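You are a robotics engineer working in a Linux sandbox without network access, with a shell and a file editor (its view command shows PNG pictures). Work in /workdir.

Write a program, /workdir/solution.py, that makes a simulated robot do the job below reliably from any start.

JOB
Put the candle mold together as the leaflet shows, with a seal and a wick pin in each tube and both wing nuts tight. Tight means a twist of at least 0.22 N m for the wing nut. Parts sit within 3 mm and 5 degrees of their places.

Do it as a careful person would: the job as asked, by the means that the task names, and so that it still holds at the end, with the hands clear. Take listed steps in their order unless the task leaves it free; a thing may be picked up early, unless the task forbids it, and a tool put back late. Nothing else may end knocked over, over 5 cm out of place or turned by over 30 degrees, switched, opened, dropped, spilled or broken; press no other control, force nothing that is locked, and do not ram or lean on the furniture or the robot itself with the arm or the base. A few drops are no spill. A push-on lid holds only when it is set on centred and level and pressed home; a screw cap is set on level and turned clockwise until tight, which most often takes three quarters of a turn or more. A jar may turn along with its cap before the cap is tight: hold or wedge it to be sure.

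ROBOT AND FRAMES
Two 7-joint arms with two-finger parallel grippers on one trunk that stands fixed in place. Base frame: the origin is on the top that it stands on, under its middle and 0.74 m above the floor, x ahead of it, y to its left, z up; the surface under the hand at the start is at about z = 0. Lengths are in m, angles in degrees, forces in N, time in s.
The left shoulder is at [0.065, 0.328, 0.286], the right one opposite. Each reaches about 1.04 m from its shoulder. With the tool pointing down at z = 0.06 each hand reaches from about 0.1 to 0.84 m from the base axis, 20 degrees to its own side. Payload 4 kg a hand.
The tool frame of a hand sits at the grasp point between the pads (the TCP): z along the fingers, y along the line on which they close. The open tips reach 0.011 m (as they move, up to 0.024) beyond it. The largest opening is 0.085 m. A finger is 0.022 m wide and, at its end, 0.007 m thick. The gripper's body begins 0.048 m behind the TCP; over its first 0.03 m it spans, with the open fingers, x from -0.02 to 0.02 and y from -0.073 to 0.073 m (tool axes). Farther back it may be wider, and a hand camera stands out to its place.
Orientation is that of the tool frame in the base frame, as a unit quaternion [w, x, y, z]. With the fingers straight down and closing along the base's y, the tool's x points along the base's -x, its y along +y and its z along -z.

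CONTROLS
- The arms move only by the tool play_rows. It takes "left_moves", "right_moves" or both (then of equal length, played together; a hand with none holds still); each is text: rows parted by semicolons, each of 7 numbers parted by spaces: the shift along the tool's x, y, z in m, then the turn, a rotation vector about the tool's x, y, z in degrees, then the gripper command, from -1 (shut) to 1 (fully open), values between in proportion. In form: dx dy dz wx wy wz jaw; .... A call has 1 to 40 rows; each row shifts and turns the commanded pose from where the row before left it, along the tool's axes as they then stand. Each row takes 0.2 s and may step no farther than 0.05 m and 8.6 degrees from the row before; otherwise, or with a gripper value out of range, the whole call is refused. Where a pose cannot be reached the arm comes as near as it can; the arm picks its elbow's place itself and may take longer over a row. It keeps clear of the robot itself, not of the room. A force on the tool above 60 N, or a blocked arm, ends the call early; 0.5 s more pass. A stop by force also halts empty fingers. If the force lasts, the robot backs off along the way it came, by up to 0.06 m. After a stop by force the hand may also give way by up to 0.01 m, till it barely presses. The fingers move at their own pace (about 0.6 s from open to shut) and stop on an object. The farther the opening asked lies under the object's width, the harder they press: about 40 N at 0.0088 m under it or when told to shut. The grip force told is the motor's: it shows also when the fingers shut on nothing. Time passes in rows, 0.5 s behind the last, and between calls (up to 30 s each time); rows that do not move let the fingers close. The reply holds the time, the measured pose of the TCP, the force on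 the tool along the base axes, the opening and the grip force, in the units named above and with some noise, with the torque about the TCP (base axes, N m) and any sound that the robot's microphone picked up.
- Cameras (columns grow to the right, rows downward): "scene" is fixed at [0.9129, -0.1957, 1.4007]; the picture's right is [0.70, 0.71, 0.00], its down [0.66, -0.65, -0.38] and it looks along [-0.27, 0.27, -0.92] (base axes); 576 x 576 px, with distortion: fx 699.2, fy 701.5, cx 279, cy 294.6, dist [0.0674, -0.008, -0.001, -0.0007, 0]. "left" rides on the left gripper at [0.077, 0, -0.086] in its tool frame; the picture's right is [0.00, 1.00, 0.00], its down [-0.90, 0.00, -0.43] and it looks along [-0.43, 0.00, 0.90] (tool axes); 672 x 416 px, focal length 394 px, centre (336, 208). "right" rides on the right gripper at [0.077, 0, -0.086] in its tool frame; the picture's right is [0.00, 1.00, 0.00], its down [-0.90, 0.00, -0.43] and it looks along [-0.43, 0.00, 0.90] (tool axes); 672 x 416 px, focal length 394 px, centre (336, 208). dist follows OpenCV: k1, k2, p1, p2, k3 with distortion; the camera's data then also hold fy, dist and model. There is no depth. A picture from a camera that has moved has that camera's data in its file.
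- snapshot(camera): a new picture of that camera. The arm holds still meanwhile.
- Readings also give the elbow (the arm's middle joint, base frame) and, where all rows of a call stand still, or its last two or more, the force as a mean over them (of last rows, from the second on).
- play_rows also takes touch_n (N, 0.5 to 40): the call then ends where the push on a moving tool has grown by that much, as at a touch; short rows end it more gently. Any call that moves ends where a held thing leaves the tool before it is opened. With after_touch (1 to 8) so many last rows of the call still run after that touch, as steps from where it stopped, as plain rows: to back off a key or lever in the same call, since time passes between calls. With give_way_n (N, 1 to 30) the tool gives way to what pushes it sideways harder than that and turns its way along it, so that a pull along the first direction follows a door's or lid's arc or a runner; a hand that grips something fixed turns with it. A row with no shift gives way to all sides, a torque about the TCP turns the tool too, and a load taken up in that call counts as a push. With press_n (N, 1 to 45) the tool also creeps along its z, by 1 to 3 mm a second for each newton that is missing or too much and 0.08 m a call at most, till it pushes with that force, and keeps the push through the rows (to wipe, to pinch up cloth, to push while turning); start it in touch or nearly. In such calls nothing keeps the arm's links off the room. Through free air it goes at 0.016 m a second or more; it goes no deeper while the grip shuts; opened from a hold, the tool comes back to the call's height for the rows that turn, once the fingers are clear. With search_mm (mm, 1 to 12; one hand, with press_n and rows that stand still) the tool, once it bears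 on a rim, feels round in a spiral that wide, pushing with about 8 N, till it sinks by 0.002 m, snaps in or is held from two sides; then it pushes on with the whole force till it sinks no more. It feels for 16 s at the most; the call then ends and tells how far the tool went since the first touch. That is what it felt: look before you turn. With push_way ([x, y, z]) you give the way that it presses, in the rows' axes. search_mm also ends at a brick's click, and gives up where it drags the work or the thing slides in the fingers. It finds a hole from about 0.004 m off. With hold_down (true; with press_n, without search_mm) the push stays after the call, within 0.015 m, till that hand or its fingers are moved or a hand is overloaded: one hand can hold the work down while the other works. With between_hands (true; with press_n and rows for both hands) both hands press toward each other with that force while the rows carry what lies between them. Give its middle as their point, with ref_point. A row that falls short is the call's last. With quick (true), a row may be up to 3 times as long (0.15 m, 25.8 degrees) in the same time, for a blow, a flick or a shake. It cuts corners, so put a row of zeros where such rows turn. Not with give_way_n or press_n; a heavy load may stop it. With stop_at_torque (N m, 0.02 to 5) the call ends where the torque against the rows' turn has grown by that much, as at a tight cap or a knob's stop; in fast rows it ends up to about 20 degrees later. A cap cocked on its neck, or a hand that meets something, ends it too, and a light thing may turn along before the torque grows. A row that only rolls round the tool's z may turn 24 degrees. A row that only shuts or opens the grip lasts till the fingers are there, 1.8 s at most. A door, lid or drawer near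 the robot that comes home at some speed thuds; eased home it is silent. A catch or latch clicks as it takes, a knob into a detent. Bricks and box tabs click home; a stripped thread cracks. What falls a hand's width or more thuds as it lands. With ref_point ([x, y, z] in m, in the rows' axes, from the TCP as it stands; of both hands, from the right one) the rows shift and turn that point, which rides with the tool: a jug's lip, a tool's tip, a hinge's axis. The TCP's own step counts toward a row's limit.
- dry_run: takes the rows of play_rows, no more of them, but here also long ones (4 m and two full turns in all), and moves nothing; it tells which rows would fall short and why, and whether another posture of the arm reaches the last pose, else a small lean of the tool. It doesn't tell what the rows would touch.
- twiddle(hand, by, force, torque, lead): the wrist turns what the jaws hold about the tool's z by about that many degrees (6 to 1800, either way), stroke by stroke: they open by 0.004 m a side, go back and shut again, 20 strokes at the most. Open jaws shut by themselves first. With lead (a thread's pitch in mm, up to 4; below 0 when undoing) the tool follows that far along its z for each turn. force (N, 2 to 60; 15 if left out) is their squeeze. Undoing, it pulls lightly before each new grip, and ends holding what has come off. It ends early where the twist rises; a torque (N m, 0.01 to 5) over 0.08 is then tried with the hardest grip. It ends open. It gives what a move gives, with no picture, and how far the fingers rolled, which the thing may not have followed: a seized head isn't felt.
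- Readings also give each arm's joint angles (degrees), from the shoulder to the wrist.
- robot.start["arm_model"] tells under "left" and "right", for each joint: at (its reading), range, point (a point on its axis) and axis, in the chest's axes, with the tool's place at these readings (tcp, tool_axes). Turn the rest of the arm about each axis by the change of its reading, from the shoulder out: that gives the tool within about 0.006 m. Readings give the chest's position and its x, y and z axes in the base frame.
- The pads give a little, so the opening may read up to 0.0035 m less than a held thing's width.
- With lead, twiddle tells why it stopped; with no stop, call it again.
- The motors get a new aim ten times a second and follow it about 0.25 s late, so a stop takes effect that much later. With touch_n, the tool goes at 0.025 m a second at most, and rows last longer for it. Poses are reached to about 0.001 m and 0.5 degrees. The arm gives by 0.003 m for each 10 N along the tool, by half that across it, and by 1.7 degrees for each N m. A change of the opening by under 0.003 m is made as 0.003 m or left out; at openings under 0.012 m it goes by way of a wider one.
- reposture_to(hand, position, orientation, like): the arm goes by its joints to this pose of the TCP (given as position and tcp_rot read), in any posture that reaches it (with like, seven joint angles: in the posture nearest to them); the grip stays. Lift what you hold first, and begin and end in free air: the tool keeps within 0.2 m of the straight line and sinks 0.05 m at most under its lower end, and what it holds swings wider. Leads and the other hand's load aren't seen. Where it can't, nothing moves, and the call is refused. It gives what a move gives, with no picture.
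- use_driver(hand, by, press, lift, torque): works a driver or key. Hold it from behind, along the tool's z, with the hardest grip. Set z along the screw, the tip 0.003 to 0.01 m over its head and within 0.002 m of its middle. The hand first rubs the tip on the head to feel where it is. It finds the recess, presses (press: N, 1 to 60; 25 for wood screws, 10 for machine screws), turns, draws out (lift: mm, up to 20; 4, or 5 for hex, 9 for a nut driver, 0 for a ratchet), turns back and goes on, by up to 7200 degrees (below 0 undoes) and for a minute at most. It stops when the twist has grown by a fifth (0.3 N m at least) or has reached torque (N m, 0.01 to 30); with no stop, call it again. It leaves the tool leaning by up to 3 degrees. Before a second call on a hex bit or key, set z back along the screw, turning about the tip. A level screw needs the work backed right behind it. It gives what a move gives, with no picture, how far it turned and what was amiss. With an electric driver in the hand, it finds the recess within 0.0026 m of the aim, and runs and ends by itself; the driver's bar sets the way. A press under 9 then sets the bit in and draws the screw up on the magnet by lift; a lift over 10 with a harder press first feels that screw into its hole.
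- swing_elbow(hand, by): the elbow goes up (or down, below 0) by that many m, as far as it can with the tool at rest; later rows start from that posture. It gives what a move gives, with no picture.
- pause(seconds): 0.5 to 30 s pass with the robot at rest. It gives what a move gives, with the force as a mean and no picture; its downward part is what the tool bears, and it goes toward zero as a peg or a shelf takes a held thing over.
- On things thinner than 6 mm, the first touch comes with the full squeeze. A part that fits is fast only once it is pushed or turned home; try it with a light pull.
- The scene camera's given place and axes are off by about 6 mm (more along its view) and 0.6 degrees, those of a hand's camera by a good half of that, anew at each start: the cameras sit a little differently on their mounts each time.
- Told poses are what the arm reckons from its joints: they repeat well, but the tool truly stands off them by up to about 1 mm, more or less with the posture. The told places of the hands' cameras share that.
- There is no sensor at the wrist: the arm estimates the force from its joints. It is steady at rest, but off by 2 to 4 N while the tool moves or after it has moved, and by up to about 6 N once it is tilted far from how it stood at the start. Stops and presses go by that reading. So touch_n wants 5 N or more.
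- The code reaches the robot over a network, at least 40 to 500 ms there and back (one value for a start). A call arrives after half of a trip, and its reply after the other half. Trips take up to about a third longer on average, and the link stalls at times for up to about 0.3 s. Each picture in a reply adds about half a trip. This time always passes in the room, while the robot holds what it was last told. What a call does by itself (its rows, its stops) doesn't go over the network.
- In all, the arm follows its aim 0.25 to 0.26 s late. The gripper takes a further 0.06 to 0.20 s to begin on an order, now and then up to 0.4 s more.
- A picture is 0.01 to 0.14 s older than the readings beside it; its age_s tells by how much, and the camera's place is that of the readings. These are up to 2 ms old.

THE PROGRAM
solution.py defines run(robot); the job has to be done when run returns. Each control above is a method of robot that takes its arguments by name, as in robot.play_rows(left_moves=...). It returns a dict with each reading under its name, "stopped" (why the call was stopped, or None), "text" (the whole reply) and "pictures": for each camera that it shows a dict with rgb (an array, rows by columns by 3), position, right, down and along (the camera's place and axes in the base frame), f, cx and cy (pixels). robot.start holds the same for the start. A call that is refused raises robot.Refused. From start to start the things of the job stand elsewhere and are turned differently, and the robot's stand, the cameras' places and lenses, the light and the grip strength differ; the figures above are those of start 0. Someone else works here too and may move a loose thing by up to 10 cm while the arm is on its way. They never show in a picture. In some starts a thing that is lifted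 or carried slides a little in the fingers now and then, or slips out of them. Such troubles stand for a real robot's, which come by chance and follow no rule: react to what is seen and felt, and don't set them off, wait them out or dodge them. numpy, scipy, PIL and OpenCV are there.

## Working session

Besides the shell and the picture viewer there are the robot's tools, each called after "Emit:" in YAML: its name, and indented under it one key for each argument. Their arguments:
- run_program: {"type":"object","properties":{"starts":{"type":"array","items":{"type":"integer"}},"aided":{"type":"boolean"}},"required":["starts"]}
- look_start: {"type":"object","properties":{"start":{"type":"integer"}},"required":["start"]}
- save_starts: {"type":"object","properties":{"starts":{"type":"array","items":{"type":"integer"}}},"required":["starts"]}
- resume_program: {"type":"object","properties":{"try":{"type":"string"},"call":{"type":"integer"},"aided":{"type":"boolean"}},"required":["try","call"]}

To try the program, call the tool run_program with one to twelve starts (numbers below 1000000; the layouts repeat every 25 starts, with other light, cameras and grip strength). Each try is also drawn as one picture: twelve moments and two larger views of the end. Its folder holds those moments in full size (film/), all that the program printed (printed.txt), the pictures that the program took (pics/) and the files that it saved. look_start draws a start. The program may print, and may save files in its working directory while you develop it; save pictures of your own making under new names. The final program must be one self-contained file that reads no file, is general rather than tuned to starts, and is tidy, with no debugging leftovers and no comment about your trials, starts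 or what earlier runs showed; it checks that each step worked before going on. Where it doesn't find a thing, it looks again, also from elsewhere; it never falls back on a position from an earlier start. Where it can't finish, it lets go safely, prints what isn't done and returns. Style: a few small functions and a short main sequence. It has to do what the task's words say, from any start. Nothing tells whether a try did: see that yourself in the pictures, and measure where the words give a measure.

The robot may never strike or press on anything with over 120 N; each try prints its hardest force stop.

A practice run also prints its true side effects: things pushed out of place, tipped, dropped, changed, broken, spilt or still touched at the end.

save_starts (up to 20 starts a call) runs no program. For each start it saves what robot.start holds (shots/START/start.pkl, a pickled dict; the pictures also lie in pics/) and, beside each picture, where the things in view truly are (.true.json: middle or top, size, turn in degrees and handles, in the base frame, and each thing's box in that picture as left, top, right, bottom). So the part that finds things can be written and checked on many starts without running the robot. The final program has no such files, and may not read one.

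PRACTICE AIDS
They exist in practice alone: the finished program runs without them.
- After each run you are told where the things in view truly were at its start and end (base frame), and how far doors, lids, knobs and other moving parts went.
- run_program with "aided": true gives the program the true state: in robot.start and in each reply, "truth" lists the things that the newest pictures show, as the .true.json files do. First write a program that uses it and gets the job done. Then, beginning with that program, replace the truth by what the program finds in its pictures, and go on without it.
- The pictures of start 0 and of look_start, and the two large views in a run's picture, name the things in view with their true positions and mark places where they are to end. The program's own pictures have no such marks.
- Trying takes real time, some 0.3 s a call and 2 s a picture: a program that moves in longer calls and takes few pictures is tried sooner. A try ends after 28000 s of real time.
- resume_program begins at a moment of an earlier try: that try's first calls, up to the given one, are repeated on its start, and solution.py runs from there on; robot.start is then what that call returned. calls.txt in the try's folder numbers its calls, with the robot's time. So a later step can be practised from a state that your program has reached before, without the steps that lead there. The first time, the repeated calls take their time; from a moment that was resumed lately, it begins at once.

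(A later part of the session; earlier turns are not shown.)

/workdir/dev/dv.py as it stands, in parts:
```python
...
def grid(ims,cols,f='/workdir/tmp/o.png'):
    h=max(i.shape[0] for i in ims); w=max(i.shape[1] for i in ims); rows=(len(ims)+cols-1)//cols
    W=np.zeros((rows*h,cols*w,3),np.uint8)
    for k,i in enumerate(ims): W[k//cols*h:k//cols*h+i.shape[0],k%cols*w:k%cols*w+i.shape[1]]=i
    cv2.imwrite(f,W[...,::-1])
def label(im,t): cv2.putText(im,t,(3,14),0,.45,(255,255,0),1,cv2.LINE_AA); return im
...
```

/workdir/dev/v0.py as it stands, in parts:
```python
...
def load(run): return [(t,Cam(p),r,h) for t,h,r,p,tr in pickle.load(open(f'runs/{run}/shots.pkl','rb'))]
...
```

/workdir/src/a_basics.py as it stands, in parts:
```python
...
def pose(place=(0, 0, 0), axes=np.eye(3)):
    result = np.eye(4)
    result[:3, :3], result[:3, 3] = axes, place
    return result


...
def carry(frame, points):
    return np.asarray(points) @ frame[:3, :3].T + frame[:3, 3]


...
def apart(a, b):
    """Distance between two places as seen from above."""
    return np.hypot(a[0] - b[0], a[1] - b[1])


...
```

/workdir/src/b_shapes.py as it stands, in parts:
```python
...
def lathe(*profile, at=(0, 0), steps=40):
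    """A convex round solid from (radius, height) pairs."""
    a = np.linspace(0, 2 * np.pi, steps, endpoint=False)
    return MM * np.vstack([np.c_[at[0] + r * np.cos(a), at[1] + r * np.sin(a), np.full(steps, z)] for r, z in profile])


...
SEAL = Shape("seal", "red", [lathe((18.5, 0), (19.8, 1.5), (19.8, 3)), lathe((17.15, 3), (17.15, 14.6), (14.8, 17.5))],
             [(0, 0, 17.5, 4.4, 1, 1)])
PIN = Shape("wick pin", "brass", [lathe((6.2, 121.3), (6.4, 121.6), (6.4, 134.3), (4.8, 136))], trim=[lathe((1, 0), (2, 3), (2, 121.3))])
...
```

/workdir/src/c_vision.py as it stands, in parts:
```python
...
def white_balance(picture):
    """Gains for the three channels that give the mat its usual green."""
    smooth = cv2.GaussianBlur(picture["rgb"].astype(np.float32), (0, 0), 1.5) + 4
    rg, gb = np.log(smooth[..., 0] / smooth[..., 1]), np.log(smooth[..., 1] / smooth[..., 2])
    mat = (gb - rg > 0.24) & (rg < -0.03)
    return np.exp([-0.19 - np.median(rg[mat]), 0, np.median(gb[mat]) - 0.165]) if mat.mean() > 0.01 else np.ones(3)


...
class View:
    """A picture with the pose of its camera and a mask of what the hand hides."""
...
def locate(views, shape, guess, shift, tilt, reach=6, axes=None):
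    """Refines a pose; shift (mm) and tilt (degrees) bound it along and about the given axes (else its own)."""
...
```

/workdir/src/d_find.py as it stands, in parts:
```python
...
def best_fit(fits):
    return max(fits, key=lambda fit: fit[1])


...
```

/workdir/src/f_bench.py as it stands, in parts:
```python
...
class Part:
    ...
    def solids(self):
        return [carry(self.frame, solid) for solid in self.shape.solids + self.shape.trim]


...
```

View /workdir/tmp/v.png

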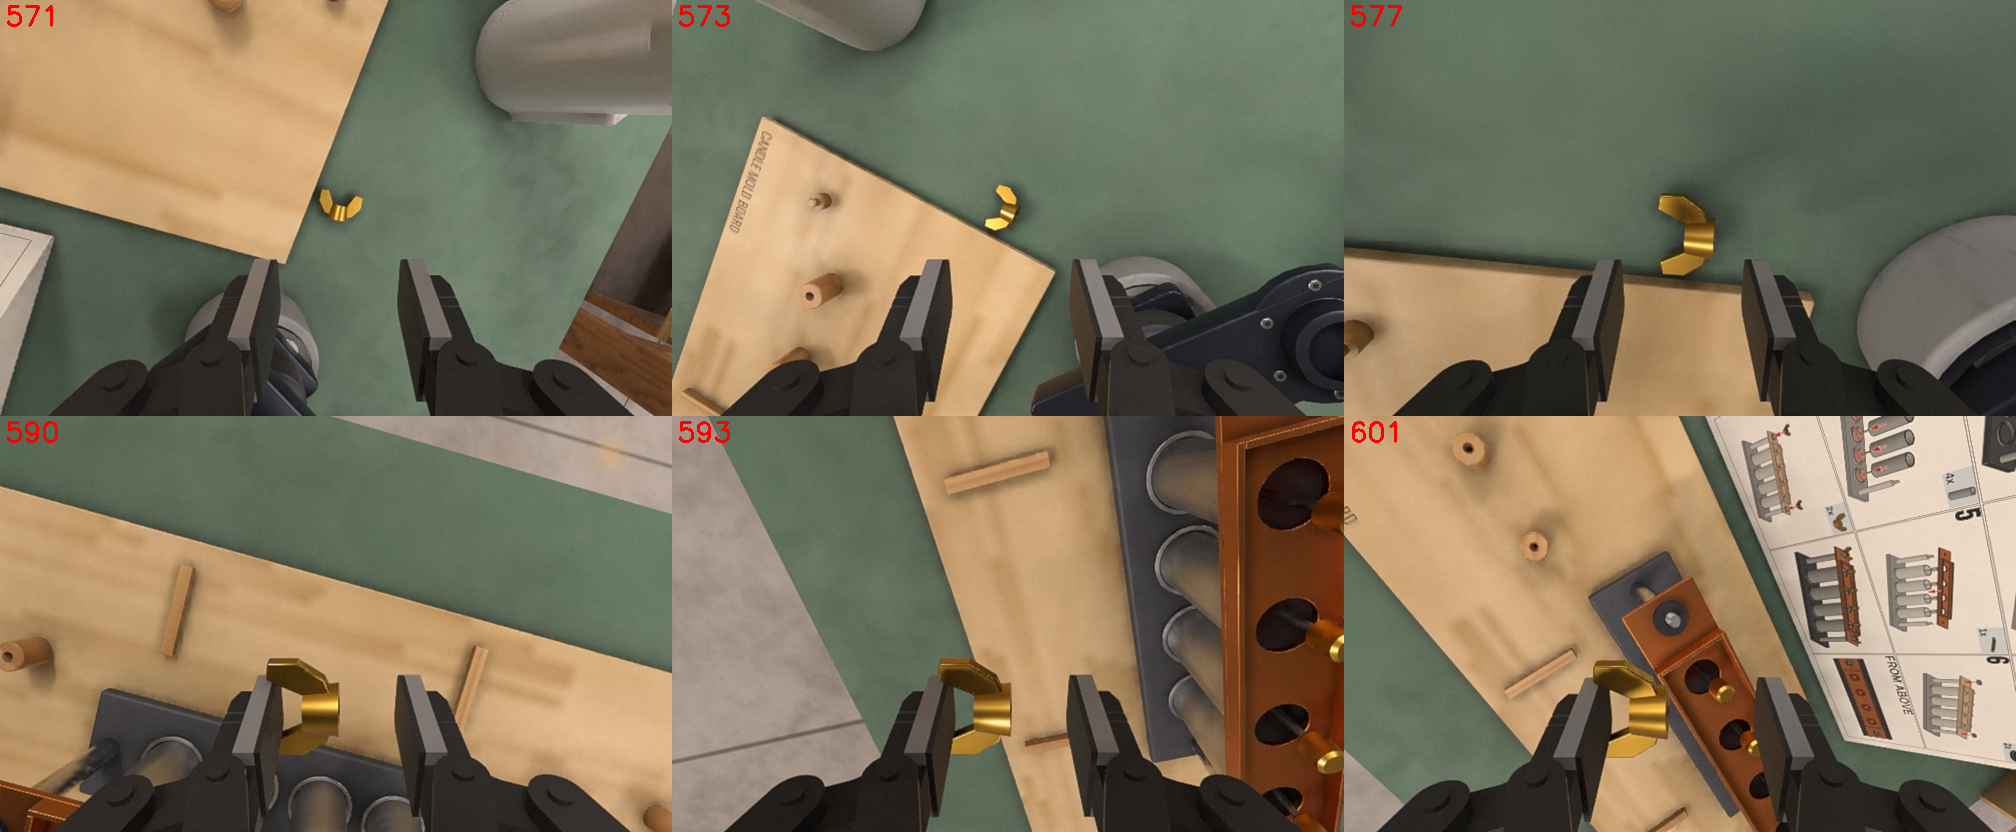

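View /workdir/tmp/v2.png

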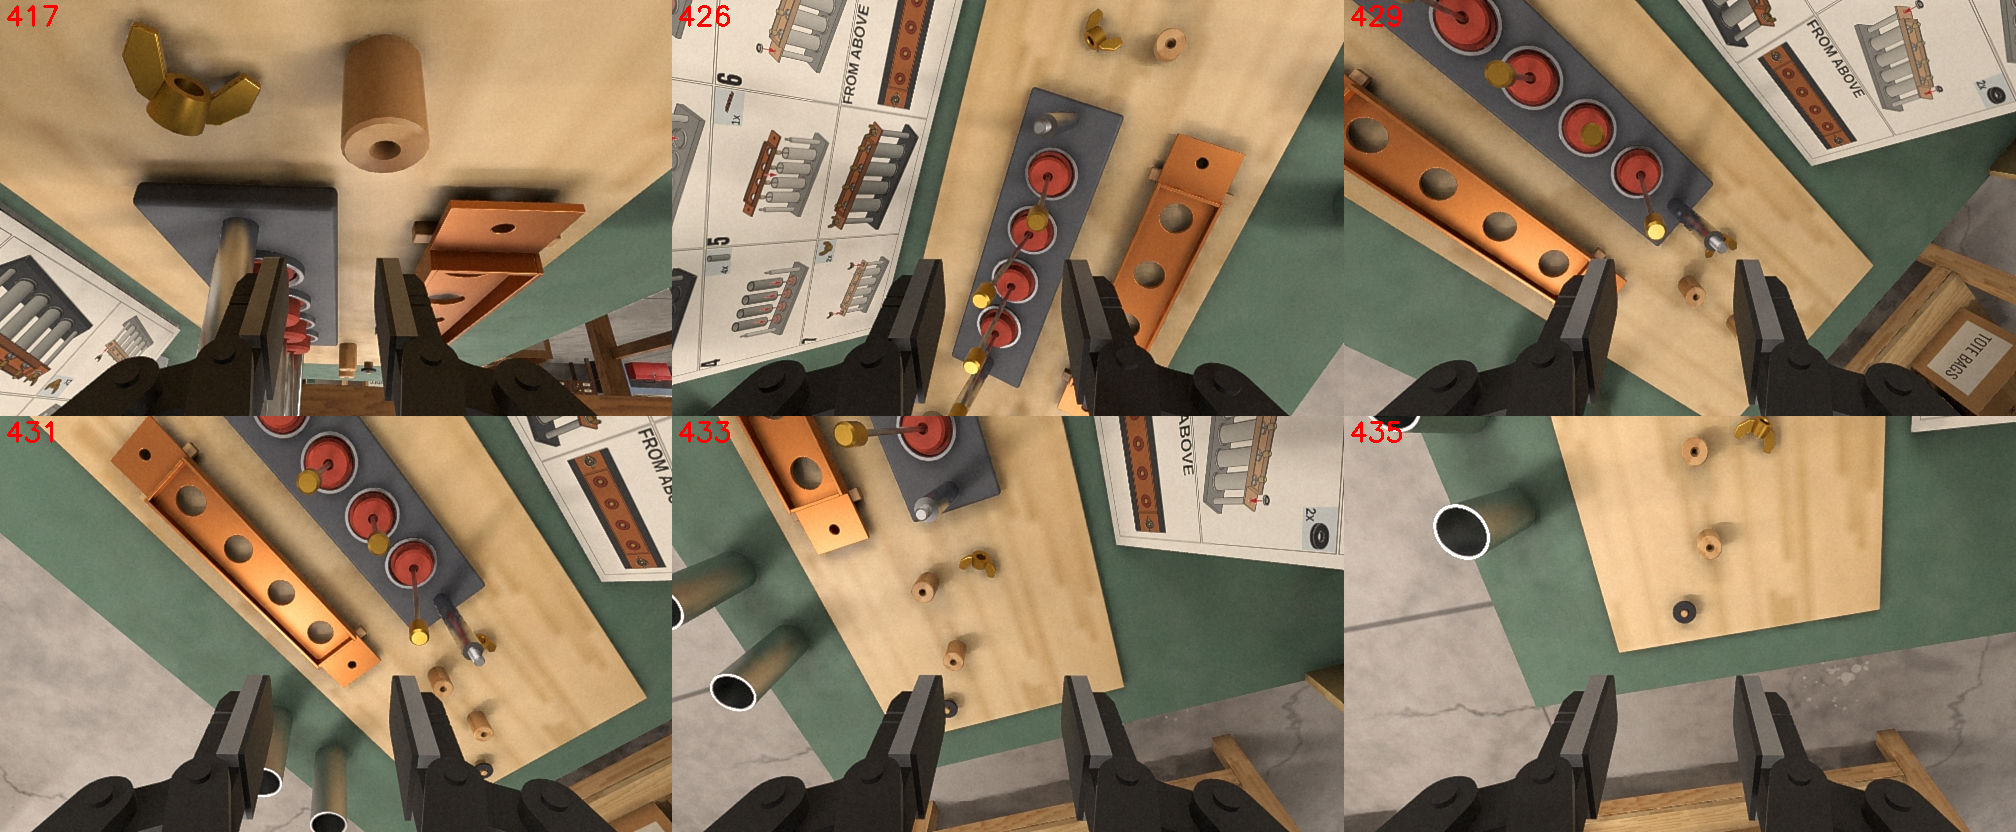

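```bash
cd /workdir; cat dev/dv.py | head -40; grep -h "choose.*wing nut DOWN[0-9]*R" runs/*/dev.txt | cut -c1-170; grep -l "choose.*wing nut DOWN[0-9]*R" runs/*/dev.txt; grep -h -A3 "choose.*wing nut DOWN[0-9]*R" runs/*/dev.txt | grep grasp | cut -c1-100
```

```text
import sys,pickle,json,os,glob
sys.path.insert(0,'/workdir/dev')
def load_src(*names):
    g={'__name__':'sol'}
    import types; m=types.ModuleType('sol'); sys.modules['sol']=m
    for f in sorted(glob.glob('/workdir/src/*.py')):
        if not names or os.path.basename(f)[0] in names: exec(compile(open(f).read(),f,'exec'),m.__dict__)
    return m
sol=load_src(*os.environ.get('SRC','').split()); globals().update({k:v for k,v in sol.__dict__.items() if not k.startswith('__')})
np.set_printoptions(precision=4,suppress=True,linewidth=160)
def toolpose(r,h):
    w,x,y,z=r[h+'_tcp_rot']; return pose(r[h+'_position'],Rotation.from_quat([x,y,z,w]).as_matrix())
def shots(run,corr=None):
    out=[]
    for t,h,r,p,tr in pickle.load(open(f'/workdir/runs/{run}/shots.pkl','rb')):
        v=View(p,correction=np.eye(4) if not corr else corr[h]); v.tag=t; v.h=h; v.r=r; v.truth=tr; v.tool=toolpose(r,h)
        v.hide(finger_solids(r[h+'_gripper_width']),v.tool); out.append(v)
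    return out
def overlay(v,items,k=4,size=400,centre=None,mask=False):
    if centre is None: centre=v.pixels(carry(items[0][1],items[0][0].solids[0].mean(0)))
    if np.isscalar(size): size=(size,size)
    o=np.array(size)/2-np.array(centre)*k
    rgb=v.rgb.clip(0,255).astype(np.uint8).copy()
    if mask: rgb[v.hidden>0,2]=160
    im=cv2.warpAffine(rgb,np.float32([[k,0,o[0]],[0,k,o[1]]]),tuple(size),flags=cv2.INTER_CUBIC)
    for sh,F in items:
        P,n,outer=contour(v,sh,F)
        for u in v.pixels(carry(F,P))*k+o:
            cv2.circle(im,(int(u[0]*16),int(u[1]*16)),12 if k>1.5 else 6,(0,255,255),-1,cv2.LINE_AA,4)
    return im
def grid(ims,cols,f='/workdir/tmp/o.png'):
    h=max(i.shape[0] for i in ims); w=max(i.shape[1] for i in ims); rows=(len(ims)+cols-1)//cols
    W=np.zeros((rows*h,cols*w,3),np.uint8)
    for k,i in enumerate(ims): W[k//cols*h:k//cols*h+i.shape[0],k%cols*w:k%cols*w+i.shape[1]]=i
    cv2.imwrite(f,W[...,::-1])
def label(im,t): cv2.putText(im,t,(3,14),0,.45,(255,255,0),1,cv2.LINE_AA); return im
def rect(v,F,a,b,ra,rb,k=10,g=2,lab=2):
    s=np.arange(ra[0],ra[1],1/k); t=np.arange(rb[0],rb[1],1/k)
    P=carry(F,MM*(s[None,:,None]*a+t[:,None,None]*b))
    im=cv2.remap(v.rgb.clip(0,255).astype(np.uint8),v.pixels(P).astype(np.float32),None,cv2.INTER_CUBIC); ov=im.copy()
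#660 1258s  choose s4/d6.2 wing nut DOWN98R l e6.1 (3.5/16 3.5/16) a98 lean 0>14 roll -60>-13 at [0.664 0.145 0.016]
#77 164s  choose s4/d6.2 wing nut DOWN98R l e5.1 (3.3/16 2.7/16) a98 lean 0>14 roll -104>13 at [ 0.223 -0.235  0.007]
#162 366s  choose s-0/d3.7 wing nut DOWN98R l e4.9 (3.4/16 3.0/16) a113 lean 0>15 roll -80>66 at [ 0.346 -0.255  0.015]
#166 375s  choose s0/d1.2 wing nut DOWN98R l e3.7 (3.2/16 3.4/16) a114 lean 0>16 roll 115>4 at [ 0.346 -0.255  0.015]
#59 112s  choose s-7/d6.2 wing nut DOWN98R l e1.6 (3.3/16 1.9/16) a98 lean 30>34 roll 7>-80 at [0.835 0.082 0.007]
#63 134s  choose s-4/d3.7 wing nut DOWN98R l e2.0 (3.4/16 2.4/16) a97 lean 23>23 roll 6>-81 at [0.835 0.082 0.007]
#163 360s  choose s0/d3.7 wing nut DOWN98R l e4.0 (3.3/16 2.2/16) a98 lean 0>15 roll 100>102 at [0.556 0.242 0.017]
#534 1043s  choose s0/d-1.8 wing nut DOWN97R l e0.8 (3.3/16 3.0/16) a116 lean 15>25 roll -49>10 at [0.799 0.252 0.013]
#538 1052s  choose s0/d-1.8 wing nut DOWN96R l e0.8 (3.3/16 3.0/16) a117 lean 15>25 roll -49>10 at [0.799 0.252 0.014]
#687 1379s  choose s-0/d-3.8 wing nut DOWN97R l e0.7 (3.4/16 3.3/16) a85 lean 0>12 roll -73>-24 at [ 0.183 -0.191  0.009]
#691 1387s  choose s-0/d-3.8 wing nut DOWN97R l e0.7 (3.4/16 3.3/16) a88 lean 0>9 roll -72>-23 at [ 0.182 -0.192  0.008]
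#723 1414s  choose s0/d3.7 wing nut DOWN97R l e4.1 (3.5/16 3.1/16) a106 lean 15>17 roll -4>12 at [0.798 0.149 0.007]
#727 1423s  choose s0/d3.7 wing nut DOWN97R l e4.2 (3.5/16 3.1/16) a102 lean 15>15 roll -5>12 at [0.797 0.148 0.007]
#886 1641s  choose s-4/d3.7 wing nut DOWN97R l e2.4 (3.3/16 3.0/16) a93 lean 22>22 roll 26>27 at [0.837 0.273 0.016]
#890 1650s  choose s0/d1.2 wing nut DOWN97R l e1.8 (3.3/16 3.0/16) a93 lean 22>22 roll 24>26 at [0.836 0.273 0.016]
#571 1094s  choose s-0/d6.2 wing nut DOWN97R l e6.2 (2.8/16 3.4/16) a98 lean 0>1 roll -47>-9 at [ 0.052 -0.126  0.007]
#576 1104s  choose s-0/d6.2 wing nut DOWN97R l e6.2 (2.8/16 3.4/16) a98 lean 0>1 roll -49>-10 at [ 0.052 -0.126  0.007]
#829 1603s  choose s-4/d3.7 wing nut DOWN97R l e2.1 (3.4/16 2.5/16) a97 lean 22>23 roll 5>12 at [0.837 0.083 0.007]
#833 1612s  choose s-4/d3.7 wing nut DOWN97R l e2.0 (3.4/16 2.5/16) a92 lean 22>22 roll -9>26 at [0.836 0.083 0.007]
#652 1277s  choose s-0/d-3.8 wing nut DOWN97R l e-0.3 (3.0/16 3.2/16) a90 lean 8>10 roll 129>-4 at [ 0.133 -0.228  0.009]
#656 1284s  choose s4/d-3.8 wing nut DOWN97R l e-1.1 (3.1/16 3.1/16) a96 lean 8>7 roll 112>-22 at [ 0.133 -0.228  0.009]
#704 1363s  choose s4/d3.7 wing nut DOWN97R l e-1.1 (-0.9/16 3.1/16) a99 lean 15>15 roll 120>47 at [ 0.136 -0.241  0.007]
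#709 1376s  choose s7/d3.7 wing nut DOWN97R l e-0.8 (0.1/16 3.1/16) a101 lean 15>15 roll 121>48 at [ 0.136 -0.241  0.007]
#757 1440s  choose s4/d3.7 wing nut DOWN97R r e-2.3 (1.4/16 2.7/16) a102 lean 30>30 roll -12>-57 at [ 0.136 -0.241  0.008]
#766 1464s  choose s-7/d3.7 wing nut DOWN97R l e-2.4 (1.1/16 2.1/16) a104 lean 38>38 roll -61>58 at [ 0.136 -0.241  0.007]
#862 1639s  choose s4/d6.2 wing nut DOWN97R l e4.9 (3.0/16 3.3/16) a104 lean 8>10 roll 139>1 at [ 0.163 -0.228  0.007]
#866 1646s  choose s-0/d3.7 wing nut DOWN97R l e3.5 (2.3/16 3.3/16) a98 lean 8>8 roll 124>-12 at [ 0.163 -0.228  0.007]
#910 1941s  choose s-7/d-3.8 wing nut DOWN97R l e-6.0 (0.6/16 2.5/16) a103 lean 22>23 roll -9>-61 at [0.862 0.212 0.007]
#914 1952s  choose s-7/d-3.8 wing nut DOWN97R l e-6.0 (0.6/16 2.5/16) a102 lean 22>23 roll -10>-62 at [0.862 0.212 0.007]
#655 1471s  choose s-0/d6.2 wing nut DOWN97R l e6.1 (2.7/16 3.4/16) a101 lean 0>4 roll -60>-19 at [ 0.125 -0.136  0.007]
#659 1479s  choose s-0/d6.2 wing nut DOWN97R l e6.1 (2.7/16 3.4/16) a98 lean 0>1 roll -60>-19 at [ 0.125 -0.137  0.007]
#899 1779s  choose s-7/d6.2 wing nut DOWN97R l e3.2 (3.3/16 3.0/16) a105 lean 23>23 roll 28>-46 at [0.834 0.227 0.007]
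#903 1787s  choose s-7/d3.7 wing nut DOWN97R l e1.1 (3.3/16 2.4/16) a103 lean 23>23 roll 28>-28 at [0.833 0.227 0.007]
#936 1759s  choose s-0/d6.2 wing nut DOWN97R l e7.0 (3.5/16 3.5/16) a98 lean 0>1 roll 56>11 at [0.452 0.443 0.016]
#771 1624s  choose s-0/d-3.8 wing nut DOWN97R l e1.2 (3.8/16 3.4/16) a96 lean 0>1 roll -10>33 at [0.501 0.423 0.008]
#775 1633s  choose s7/d3.7 wing nut DOWN97R l e1.3 (0.9/16 3.5/16) a98 lean 0>1 roll -27>16 at [0.501 0.423 0.008]
#634 1097s  choose s-7/d-3.8 wing nut DOWN97R l e-6.9 (0.3/16 2.3/16) a105 lean 30>30 roll -33>42 at [0.866 0.317 0.008]
#631 1201s  choose s0/d-1.8 wing nut DOWN132R l e1.8 (3.3/16 2.9/16) a132 lean 0>0 roll -91>-18 at [ 0.17  -0.161  0.015]
#635 1209s  choose s-0/d-1.8 wing nut DOWN131R l e1.8 (3.4/16 2.8/16) a132 lean 0>0 roll 73>-33 at [ 0.169 -0.16   0.015]
#779 1484s  choose s-0/d-1.8 wing nut DOWN129R l e1.9 (3.6/16 2.8/16) a129 lean 0>0 roll -40>-31 at [0.574 0.373 0.014]
#783 1493s  choose s-0/d-1.8 wing nut DOWN129R l e1.9 (3.6/16 2.8/16) a130 lean 0>0 roll -40>-32 at [0.574 0.373 0.014]
#500 933s  choose s-0/d-3.8 wing nut DOWN97R l e1.0 (3.6/16 3.4/16) a93 lean 0>4 roll -45>6 at [ 0.25  -0.246  0.008]
#504 943s  choose s-0/d-3.8 wing nut DOWN97R l e1.0 (3.6/16 3.4/16) a98 lean 0>1 roll -46>5 at [ 0.249 -0.247  0.008]
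#656 1417s  choose s-7/d6.2 wing nut DOWN97R l e2.9 (3.4/16 2.6/16) a101 lean 23>23 roll 8>-33 at [0.836 0.274 0.017]
#660 1427s  choose s-4/d3.7 wing nut DOWN97R l e2.0 (3.4/16 2.5/16) a104 lean 23>23 roll -6>-48 at [0.836 0.274 0.016]
#551 1079s  choose s-4/d3.7 wing nut DOWN112R l e2.6 (3.3/16 2.6/16) a116 lean 15>15 roll -48>12 at [0.8   0.251 0.014]
#705 1408s  choose s-0/d-1.8 wing nut DOWN97R l e2.2 (3.4/16 3.3/16) a88 lean 0>9 roll -73>6 at [ 0.183 -0.192  0.009]
#710 1416s  choose s-0/d-3.8 wing nut DOWN97R l e0.9 (3.5/16 3.4/16) a98 lean 0>1 roll -71>7 at [ 0.182 -0.193  0.01 ]
#466 964s  choose s-0/d6.2 wing nut DOWN97R l e6.2 (2.8/16 3.4/16) a99 lean 0>2 roll -48>-9 at [ 0.052 -0.126  0.008]
#470 975s  choose s-0/d6.2 wing nut DOWN97R l e6.2 (2.8/16 3.4/16) a98 lean 0>1 roll -48>-9 at [ 0.052 -0.126  0.007]
#619 1322s  choose s-4/d3.7 wing nut DOWN97R l e2.1 (3.4/16 2.5/16) a97 lean 22>23 roll 5>12 at [0.837 0.084 0.007]
#623 1332s  choose s-4/d3.7 wing nut DOWN97R l e2.1 (3.4/16 2.5/16) a97 lean 23>23 roll 6>13 at [0.836 0.083 0.007]
#697 1358s  choose s-0/d6.2 wing nut DOWN97R l e5.0 (2.3/16 3.3/16) a100 lean 8>8 roll 124>-13 at [ 0.162 -0.228  0.008]
#701 1365s  choose s-0/d3.7 wing nut DOWN97R l e3.5 (2.3/16 3.3/16) a98 lean 8>8 roll 125>-12 at [ 0.162 -0.228  0.007]
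#640 1220s  choose s-0/d-1.8 wing nut DOWN129R l e1.9 (3.6/16 2.8/16) a129 lean 0>0 roll -40>-31 at [0.574 0.374 0.014]
#644 1228s  choose s-0/d-1.8 wing nut DOWN129R l e1.9 (3.6/16 2.8/16) a130 lean 0>0 roll -40>-32 at [0.574 0.373 0.014]
#775 1540s  choose s-0/d-3.8 wing nut DOWN132R l e0.3 (3.4/16 2.8/16) a132 lean 0>0 roll 73>-33 at [ 0.17  -0.16   0.014]
#779 1549s  choose s-0/d-1.8 wing nut DOWN131R l e1.8 (3.4/16 2.8/16) a132 lean 0>0 roll 73>-33 at [ 0.17  -0.16   0.015]
#723 1692s  choose s0/d6.2 wing nut DOWN97R l e6.1 (2.7/16 3.4/16) a99 lean 0>2 roll -60>-19 at [ 0.125 -0.136  0.008]
#727 1701s  choose s0/d3.7 wing nut DOWN97R l e4.6 (2.7/16 3.4/16) a98 lean 0>1 roll -60>-19 at [ 0.126 -0.136  0.007]
#611 1280s  choose s-0/d-3.8 wing nut DOWN97R l e1.1 (3.8/16 3.3/16) a90 lean 0>7 roll -10>-27 at [0.503 0.423 0.008]
#615 1289s  choose s-0/d-3.8 wing nut DOWN97R l e1.1 (3.8/16 3.4/16) a98 lean 0>1 roll -10>-28 at [0.502 0.423 0.008]
#617 1364s  choose s-7/d-3.8 wing nut DOWN97R l e-3.2 (3.4/16 2.5/16) a104 lean 22>23 roll -10>-29 at [0.863 0.212 0.008]
#621 1374s  choose s-7/d-3.8 wing nut DOWN97R l e-6.3 (0.6/16 2.2/16) a102 lean 23>23 roll -9>-47 at [0.864 0.212 0.007]
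runs/022_start0/dev.txt
runs/023_start0/dev.txt
runs/023_start16/dev.txt
runs/023_start7/dev.txt
runs/024_start4/dev.txt
runs/024_start5/dev.txt
runs/026_start27/dev.txt
runs/026_start32/dev.txt
runs/026_start49/dev.txt
runs/028_start10/dev.txt
runs/028_start21/dev.txt
runs/031_start56/dev.txt
runs/031_start61/dev.txt
runs/032_start66/dev.txt
runs/032_start69/dev.txt
runs/032_start72/dev.txt
runs/034_start72/dev.txt
runs/035_start92/dev.txt
runs/035_start98/dev.txt
runs/038_start102/dev.txt
runs/038_start104/dev.txt
runs/038_start107/dev.txt
runs/038_start110/dev.txt
runs/038_start117/dev.txt
runs/038_start122/dev.txt
runs/039_start106/dev.txt
runs/039_start119/dev.txt
runs/039_start121/dev.txt
#666 1275s  grasp width 20.8 tool err d [-0.   0.   0.4] r [ 0.  -0.2  0.2]
#83 182s  grasp width 20.8 tool err d [0.4 0.8 0.1] r [ 0.1 -0.2 -0.2]
#173 396s  grasp width 12.3 tool err d [ 0.2 -0.   1.6] r [-0.1 -0.1 -0.2]
#69 149s  grasp width 11.2 tool err d [ 0.5 -0.4  3. ] r [-0.4  0.3  0.3]
#170 381s  grasp width 20.0 tool err d [-0.3 -0.5 -0.6] r [ 0.2  0.1 -0.2]
#544 1066s  grasp width 11.2 tool err d [-0.5 -0.2  0.8] r [-0.1 -0.2 -0.2]
#698 1407s  grasp width 15.1 tool err d [-0.5 -0.6  1. ] r [ 0.  -0.2 -0.2]
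#718 1387s  grasp TROUBLE something is in the left hand's way
#783 1652s  grasp width 13.5 tool err d [ 0.2  2.  -2.8] r [ 0.2  0.4 -0.3]
#735 1722s  grasp width 20.5 tool err d [-0.6 -0.3 -3.3] r [ 0.  -0.1 -0.1]
#629 1400s  grasp width 11.2 tool err d [-1.1  1.2 -5.3] r [ 0.1 -0.1 -0.3]
```

```bash
cd /workdir && python - <<'E'
import cv2,glob,numpy as np,json
def sheet(items,out):
    c=[]
    for run,n in items:
        i=cv2.imread(f'runs/042_start{run}/pics/{n}_left.png')
        cv2.putText(i,str(n),(5,25),0,.9,(0,0,255),2); c.append(i)
    cv2.imwrite(out,np.vstack([np.hstack(c[k:k+3]) for k in range(0,len(c),3)]))
sheet([(209,n) for n in (255,349,352,358,360,363)]+[(207,n) for n in (632,635,670)],'tmp/v.png')
E
```

```text
(no output)
```

View /workdir/tmp/v.png

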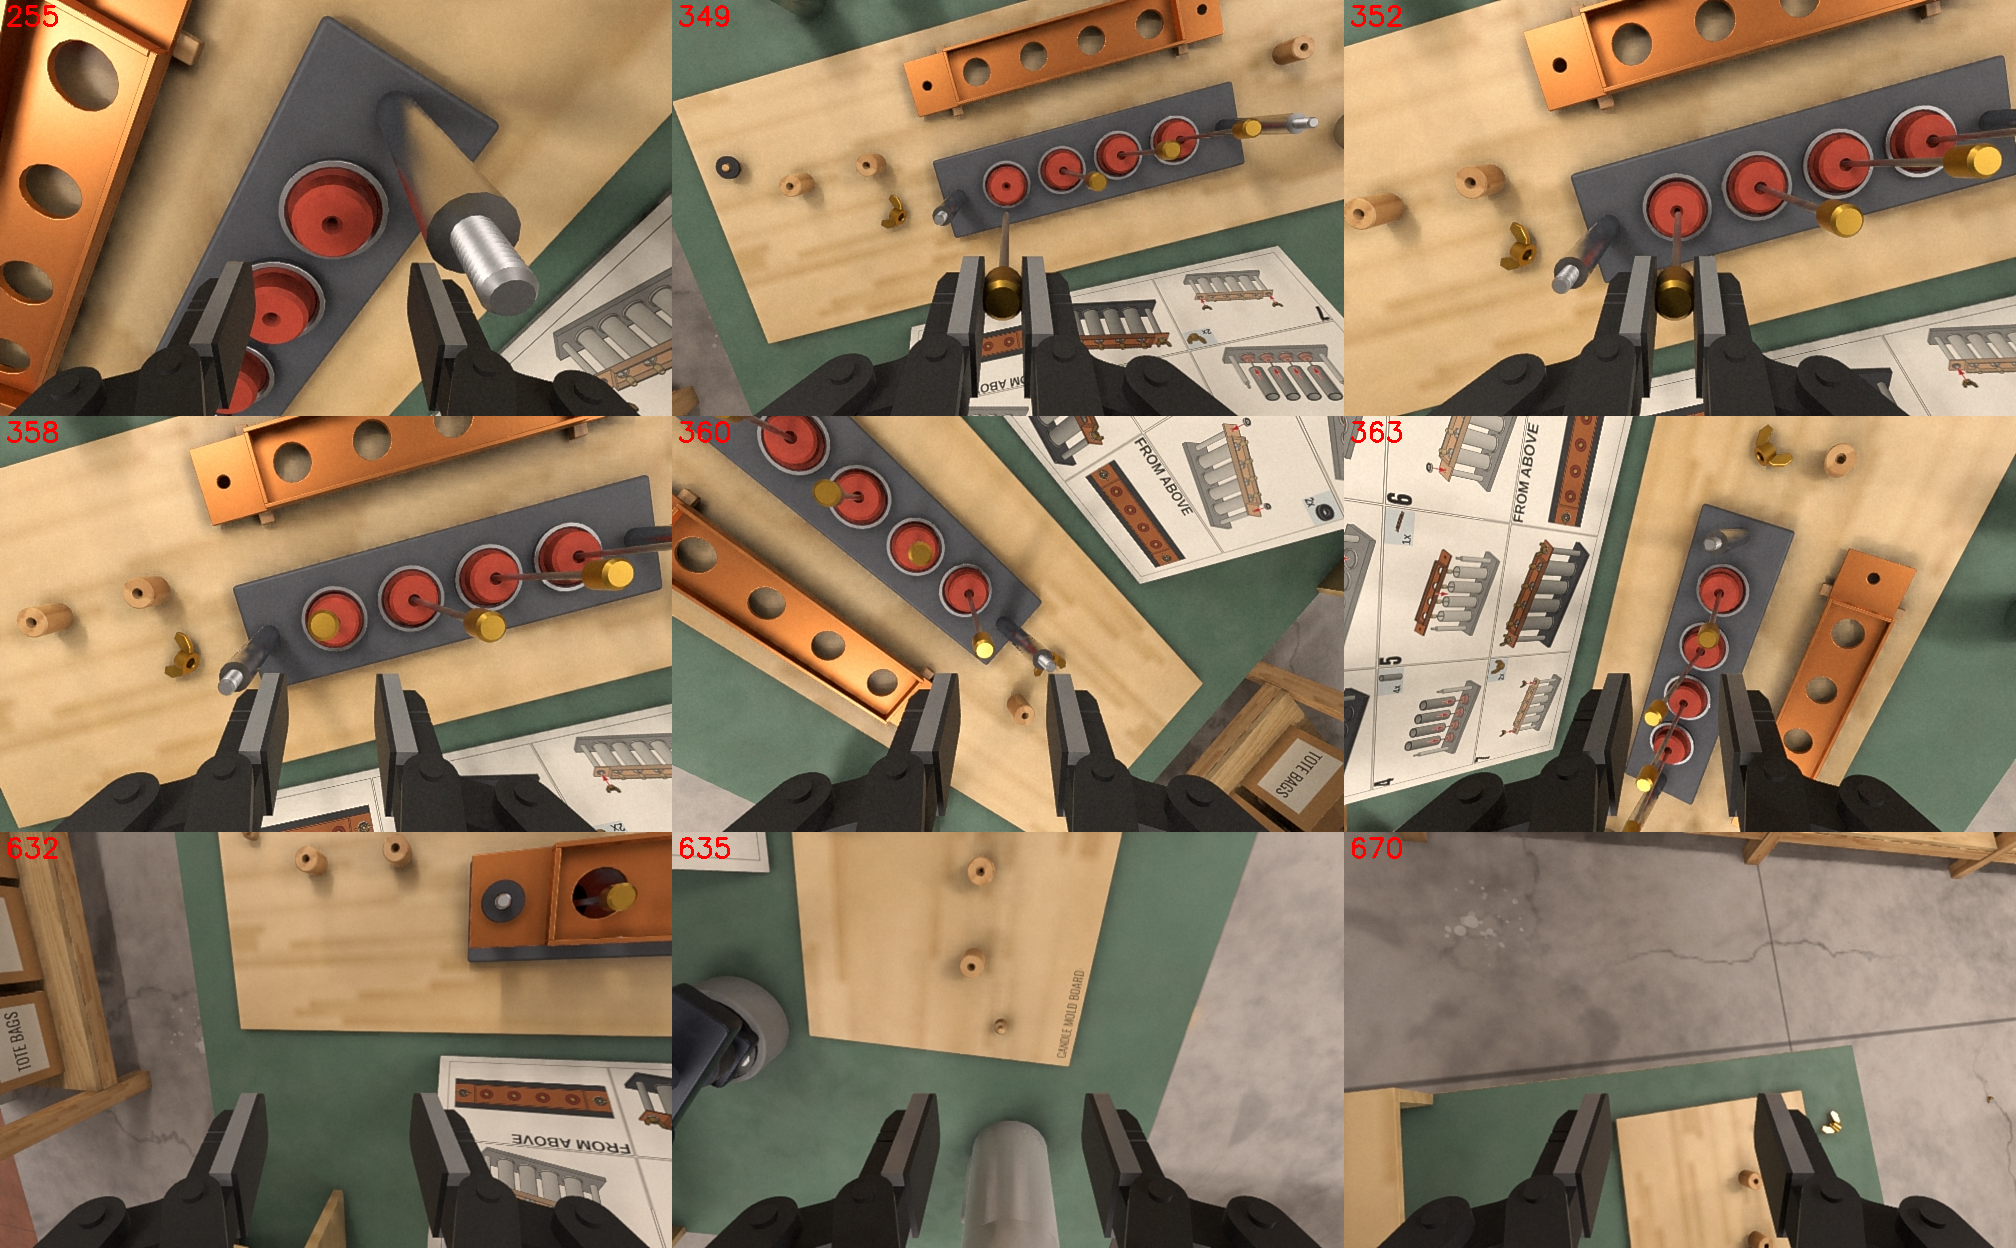

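```bash
cd /workdir; for r in runs/039*; do grep " rub " $r/dev.txt | awk '{split($6,a,">"); printf "%s:%s ", $4, a[2]}'; grep -A1 " rub " $r/dev.txt | grep fit_in | sed 's/.* d \(\[[^]]*\]\).*/\1/' | tr -s ' ' | tr '\n' ' '; echo; done; grep -h -B2 -A1 " rub 4.5" runs/*/dev.txt | grep -v feel | cut -c1-110 | tail -24
cat > tmp/q.py <<'E'
from dv import *
def V(run,n,side='left'):
    f=f'runs/{run}/pics/{n:03d}_{side}'
    def P(f): p=json.load(open(f+'.json')); p['rgb']=cv2.imread(f+'.png')[...,::-1]; return p
    return View(P(f),white_balance(P(f'runs/{run}/pics/000_{side}')))
if __name__=='__main__':
    for n in (577,590,593,601,604,607,609,612,614,616,618,620,622,624,626,628,630,632):
        v=V('042_start207',n); print(n,v.masks['brass'][235:345,260:410].sum(),v.masks['brass'][280:345,260:410].sum(),end='; ')
    grid([label(cv2.imread(f'runs/042_start209/pics/{n}.png')[...,::-1].copy(),n) for n in ('214_right','222_right','226_left','229_left','247_left','255_left')],3)
E
PYTHONPATH=dev python tmp/q.py
```

```text
3.0:63.0 3.0:63.2 3.0:62.8 3.0:63.2 [ 1.3 -0.1 1.4] [1. 0. 1.3] [ 1.2 -0.8 1.4] [ 0.9 -0.9 0.8] 
3.0:63.1 3.0:63.1 3.0:63.2 3.0:63.2 [1.2 0.3 1.6] [ 0.3 -1.1 1.8] [ 0.8 -1.1 0.9] [ 0.8 -0.8 1.6] 
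3.0:62.4 3.0:62.7 3.0:63.8 3.0:62.8 [ 1.1 -0.3 1.1] [1.2 0.6 2.2] [1.2 0.1 1.4] [1. 0.1 1.6] 
3.0:63.0 3.0:63.1 3.0:62.8 3.0:63.0 [ 1.1 -0.8 1.1] [ 1.1 -0.2 1.5] [ 1.2 -0. 0.9] [ 1.1 -0.6 0.9] 
3.0:63.7 3.0:63.7 3.0:66.3 4.5:63.6 3.0:63.5 [ 1. -0.1 0.8] [ 1. -0.6 2.2] [ 1.2 -0.4 1.8] [ 0.8 -1. 1.9] 
3.0:63.1 3.0:63.0 3.0:63.0 3.0:63.2 [ 1. -0.7 1.1] [1.1 0.1 2. ] [ 1.2 -0.6 0.6] [1.2 0.2 1.7] 
3.0:61.7 3.0:61.6 3.0:61.6 3.0:61.8 [0.8 0.9 1.8] [ 0.7 -0.5 1.4] [ 0.7 -0.1 0.5] [ 1.1 -0.8 2.5] 
3.0:63.2 3.0:62.9 3.0:63.5 3.0:62.9 [ 0.7 -0.7 0.7] [1.3 0. 1. ] [ 1. -0.5 0.8] [ 1.1 -0.3 1.1] 
3.0:62.9 3.0:62.9 3.0:62.9 3.0:62.9 [ 0.6 -1.2 1.3] [-0.3 -1.4 2.3] [ 1.2 -0.3 0.8] [ 1.1 -0.4 0.1] 
3.0:63.1 3.0:63.0 3.0:62.6 3.0:63.0 [-0.2 -1.2 2.2] [ 1.1 -0.7 1.2] [ 0.7 -0.8 0.6] [1.7 0.1 1.2] 
3.0:62.8 3.0:63.0 3.0:63.1 3.0:62.9 [ 1. -0.2 1.2] [ 0.1 -0.9 1.6] [ 0.8 -0.8 1. ] [1.2 0.4 2. ] 
   #334 play_rows stopped: stopped in row 5 (left hand): the force on the tool changed by as much as was asked
#335 672s  rub 4.5 z 64.5>63.3 xy [ 1.2 -0.1] F [-3.3  0.3 12.8] None
#338 675s  fit_in_place seal n1 0.82 d [ 0.3 -0.9  1.1] err [0.4 0.3 0.1] tilt 0.2/0
--
   #186 play_rows stopped: stopped in row 4 (left hand): the force on the tool changed by as much as was asked
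#187 410s  rub 4.5 z 66.5>63.6 xy [ 0.9 -0.6] F [-1.3  1.9 12.2] None
#190 413s  fit_in_place seal n1 0.74 d [ 1.2 -0.4  1.8] Traceback (most recent call last):
  File "/workdir/tmp/q.py", line 1, in <module>
    from dv import *
  File "/workdir/dev/dv.py", line 9, in <module>
    sol=load_src(*os.environ.get('SRC','').split()); globals().update({k:v for k,v in sol.__dict__.items() if not k.startswith('__')})
  File "/workdir/dev/dv.py", line 7, in load_src
    if not names or os.path.basename(f)[0] in names: exec(compile(open(f).read(),f,'exec'),m.__dict__)
                                                     ~~~~^^^^^^^^^^^^^^^^^^^^^^^^^^^^^^^^^^^^^^^^^^^^^
  File "/workdir/src/a_basics.py", line 8, in <module>
    import cv2
ModuleNotFoundError: No module named 'cv2'
```

View /workdir/tmp/o.png

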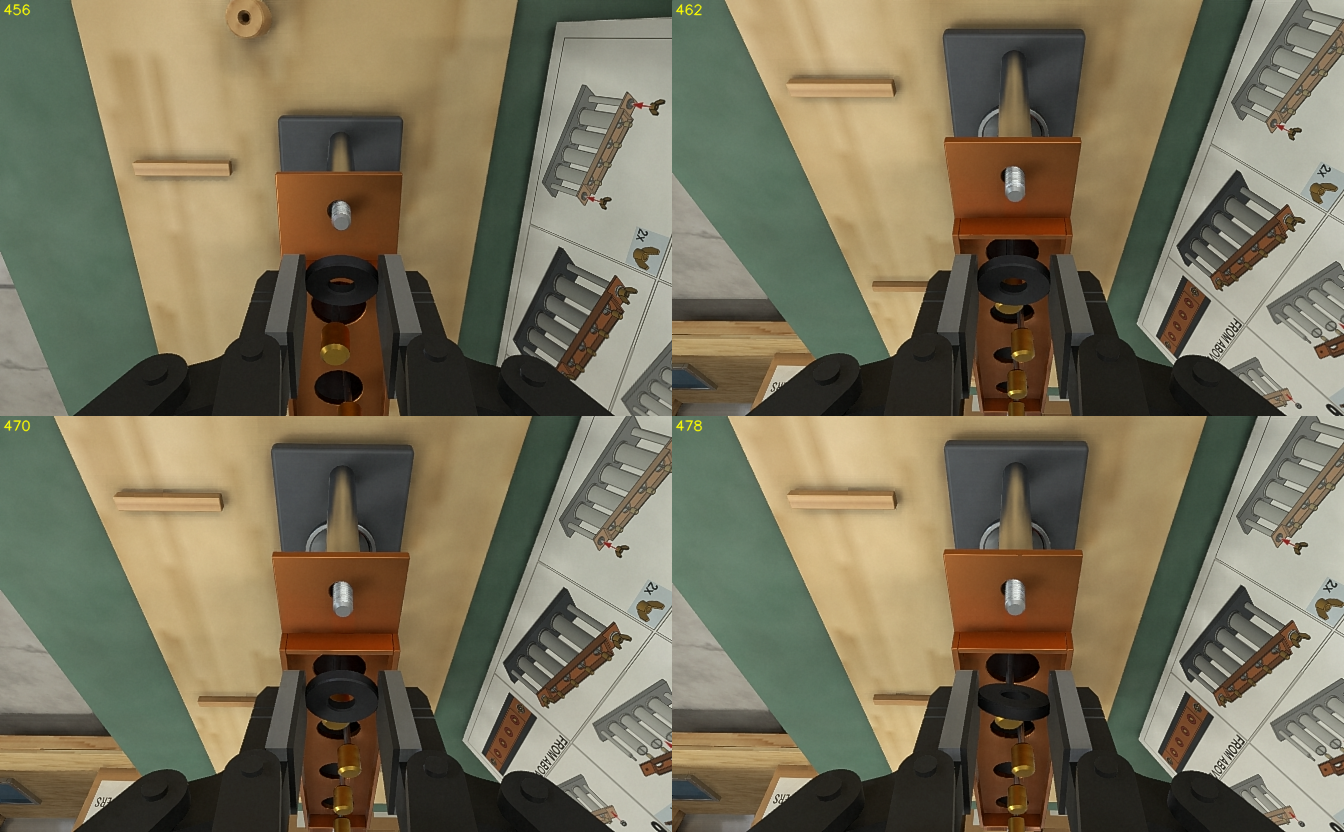

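```bash
cd /workdir && export PYTHONPATH=dev:tmp:$PYTHONPATH && python tmp/q.py; echo; cat > tmp/q2.py <<'E'
from q import *
import time
def standing_pin2(views, guess, sockets):
    head = carry(guess, PIN.solids[0].mean(axis=0))
    foot = min(sockets, key=lambda socket: apart(socket, head))
    out=[]
    for starts in ([[*head[:2], foot[2]], *(foot + lathe((6, 0), steps=6))], foot + lathe((15, 0), steps=10)):
        frame, share = best_fit(locate(views, PIN, pose(start), (4, 4, 0), 0, 12) for start in starts)
        out.append((np.round((frame[:2,3]-foot[:2])*1000,1),round(share,2)))
    return out
for foot in ([.452,.1605,.023],[.443,.103,.023]):
  foot=np.array(foot)
  for ns in ((349,),(358,),(360,363),(426,429),(897,904)):
    vs=[V('042_start209',n) for n in ns]; t=time.time()
    print(ns,standing_pin2(vs,pose(foot),[foot]),round(time.time()-t,2))
for x,y in ([.452,.1605],[.443,.103]):
  for ns in ((226,229),(255,),(360,363),(426,429)):
    vs=[V('042_start209',n) for n in ns]
    F,s=locate(vs,SEAL,pose([x,y,.023]),2,4,8); print(ns,np.round(F[:3,3]*1000,1),np.degrees(F[:2,2]).round(1),round(s,2))
E
python tmp/q2.py
```

```text
577 1494 0; 590 3943 2226; 593 3995 2232; 601 4260 2625; 604 3822 2389; 607 3921 2423; 609 4022 2534; 612 3884 2370; 614 3846 2335; 616 3886 2384; 618 3842 2335; 620 3613 2086; 622 3720 2200; 624 3847 2302; 626 0 0; 628 0 0; 630 421 190; 632 0 0; 
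(349,) [(array([6.1, 3.4]), np.float64(0.13)), (array([  6.3, -13.2]), np.float64(0.12))] 0.09
(358,) [(array([3. , 5.6]), np.float64(0.1)), (array([15.6, -0.9]), np.float64(0.6))] 0.1
(360, 363) [(array([-0.1,  2.8]), np.float64(0.08)), (array([17. , -3.6]), np.float64(0.44))] 0.17
(426, 429) [(array([8.3, 0.1]), np.float64(0.07)), (array([17.3, -3.5]), np.float64(0.49))] 0.17
(897, 904) [(array([8.3, 1.5]), np.float64(0.13)), (array([17.5, -3.4]), np.float64(0.38))] 0.11
(349,) [(array([-3. , -6.5]), np.float64(0.74)), (array([-5.5, -8.9]), np.float64(0.62))] 0.09
(358,) [(array([-2.3, -6.2]), np.float64(0.65)), (array([ -6. , -11.2]), np.float64(0.25))] 0.1
(360, 363) [(array([ 0.2, -8.3]), np.float64(0.54)), (array([ -2.5, -10. ]), np.float64(0.45))] 0.18
(426, 429) [(array([ 0.5, -8.3]), np.float64(0.55)), (array([ -1.9, -10.2]), np.float64(0.44))] 0.17
(897, 904) [(array([ 0. , -8.1]), np.float64(0.82)), (array([11.5, -9.3]), np.float64(0.15))] 0.11
(226, 229) [447.4 162.3  28.1] [ 6.3 -1.5] 0.84
(255,) [452.1 160.6  23.1] [0.2 0.1] 0.02
(360, 363) [451.1 161.1  26.4] [ 1.6 -3.5] 0.67
(426, 429) [451.4 161.1  26.8] [ 1.8 -3.4] 0.63
(226, 229) [442.5 103.   26.3] [-1.8  4.2] 0.46
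(255,) [442.4 104.1  23.9] [ 3.4 -1.2] 0.29
(360, 363) [443.7 101.1  25. ] [-2.9  3.3] 0.57
(426, 429) [443.8 101.6  25.6] [-1.4  1.5] 0.58
```

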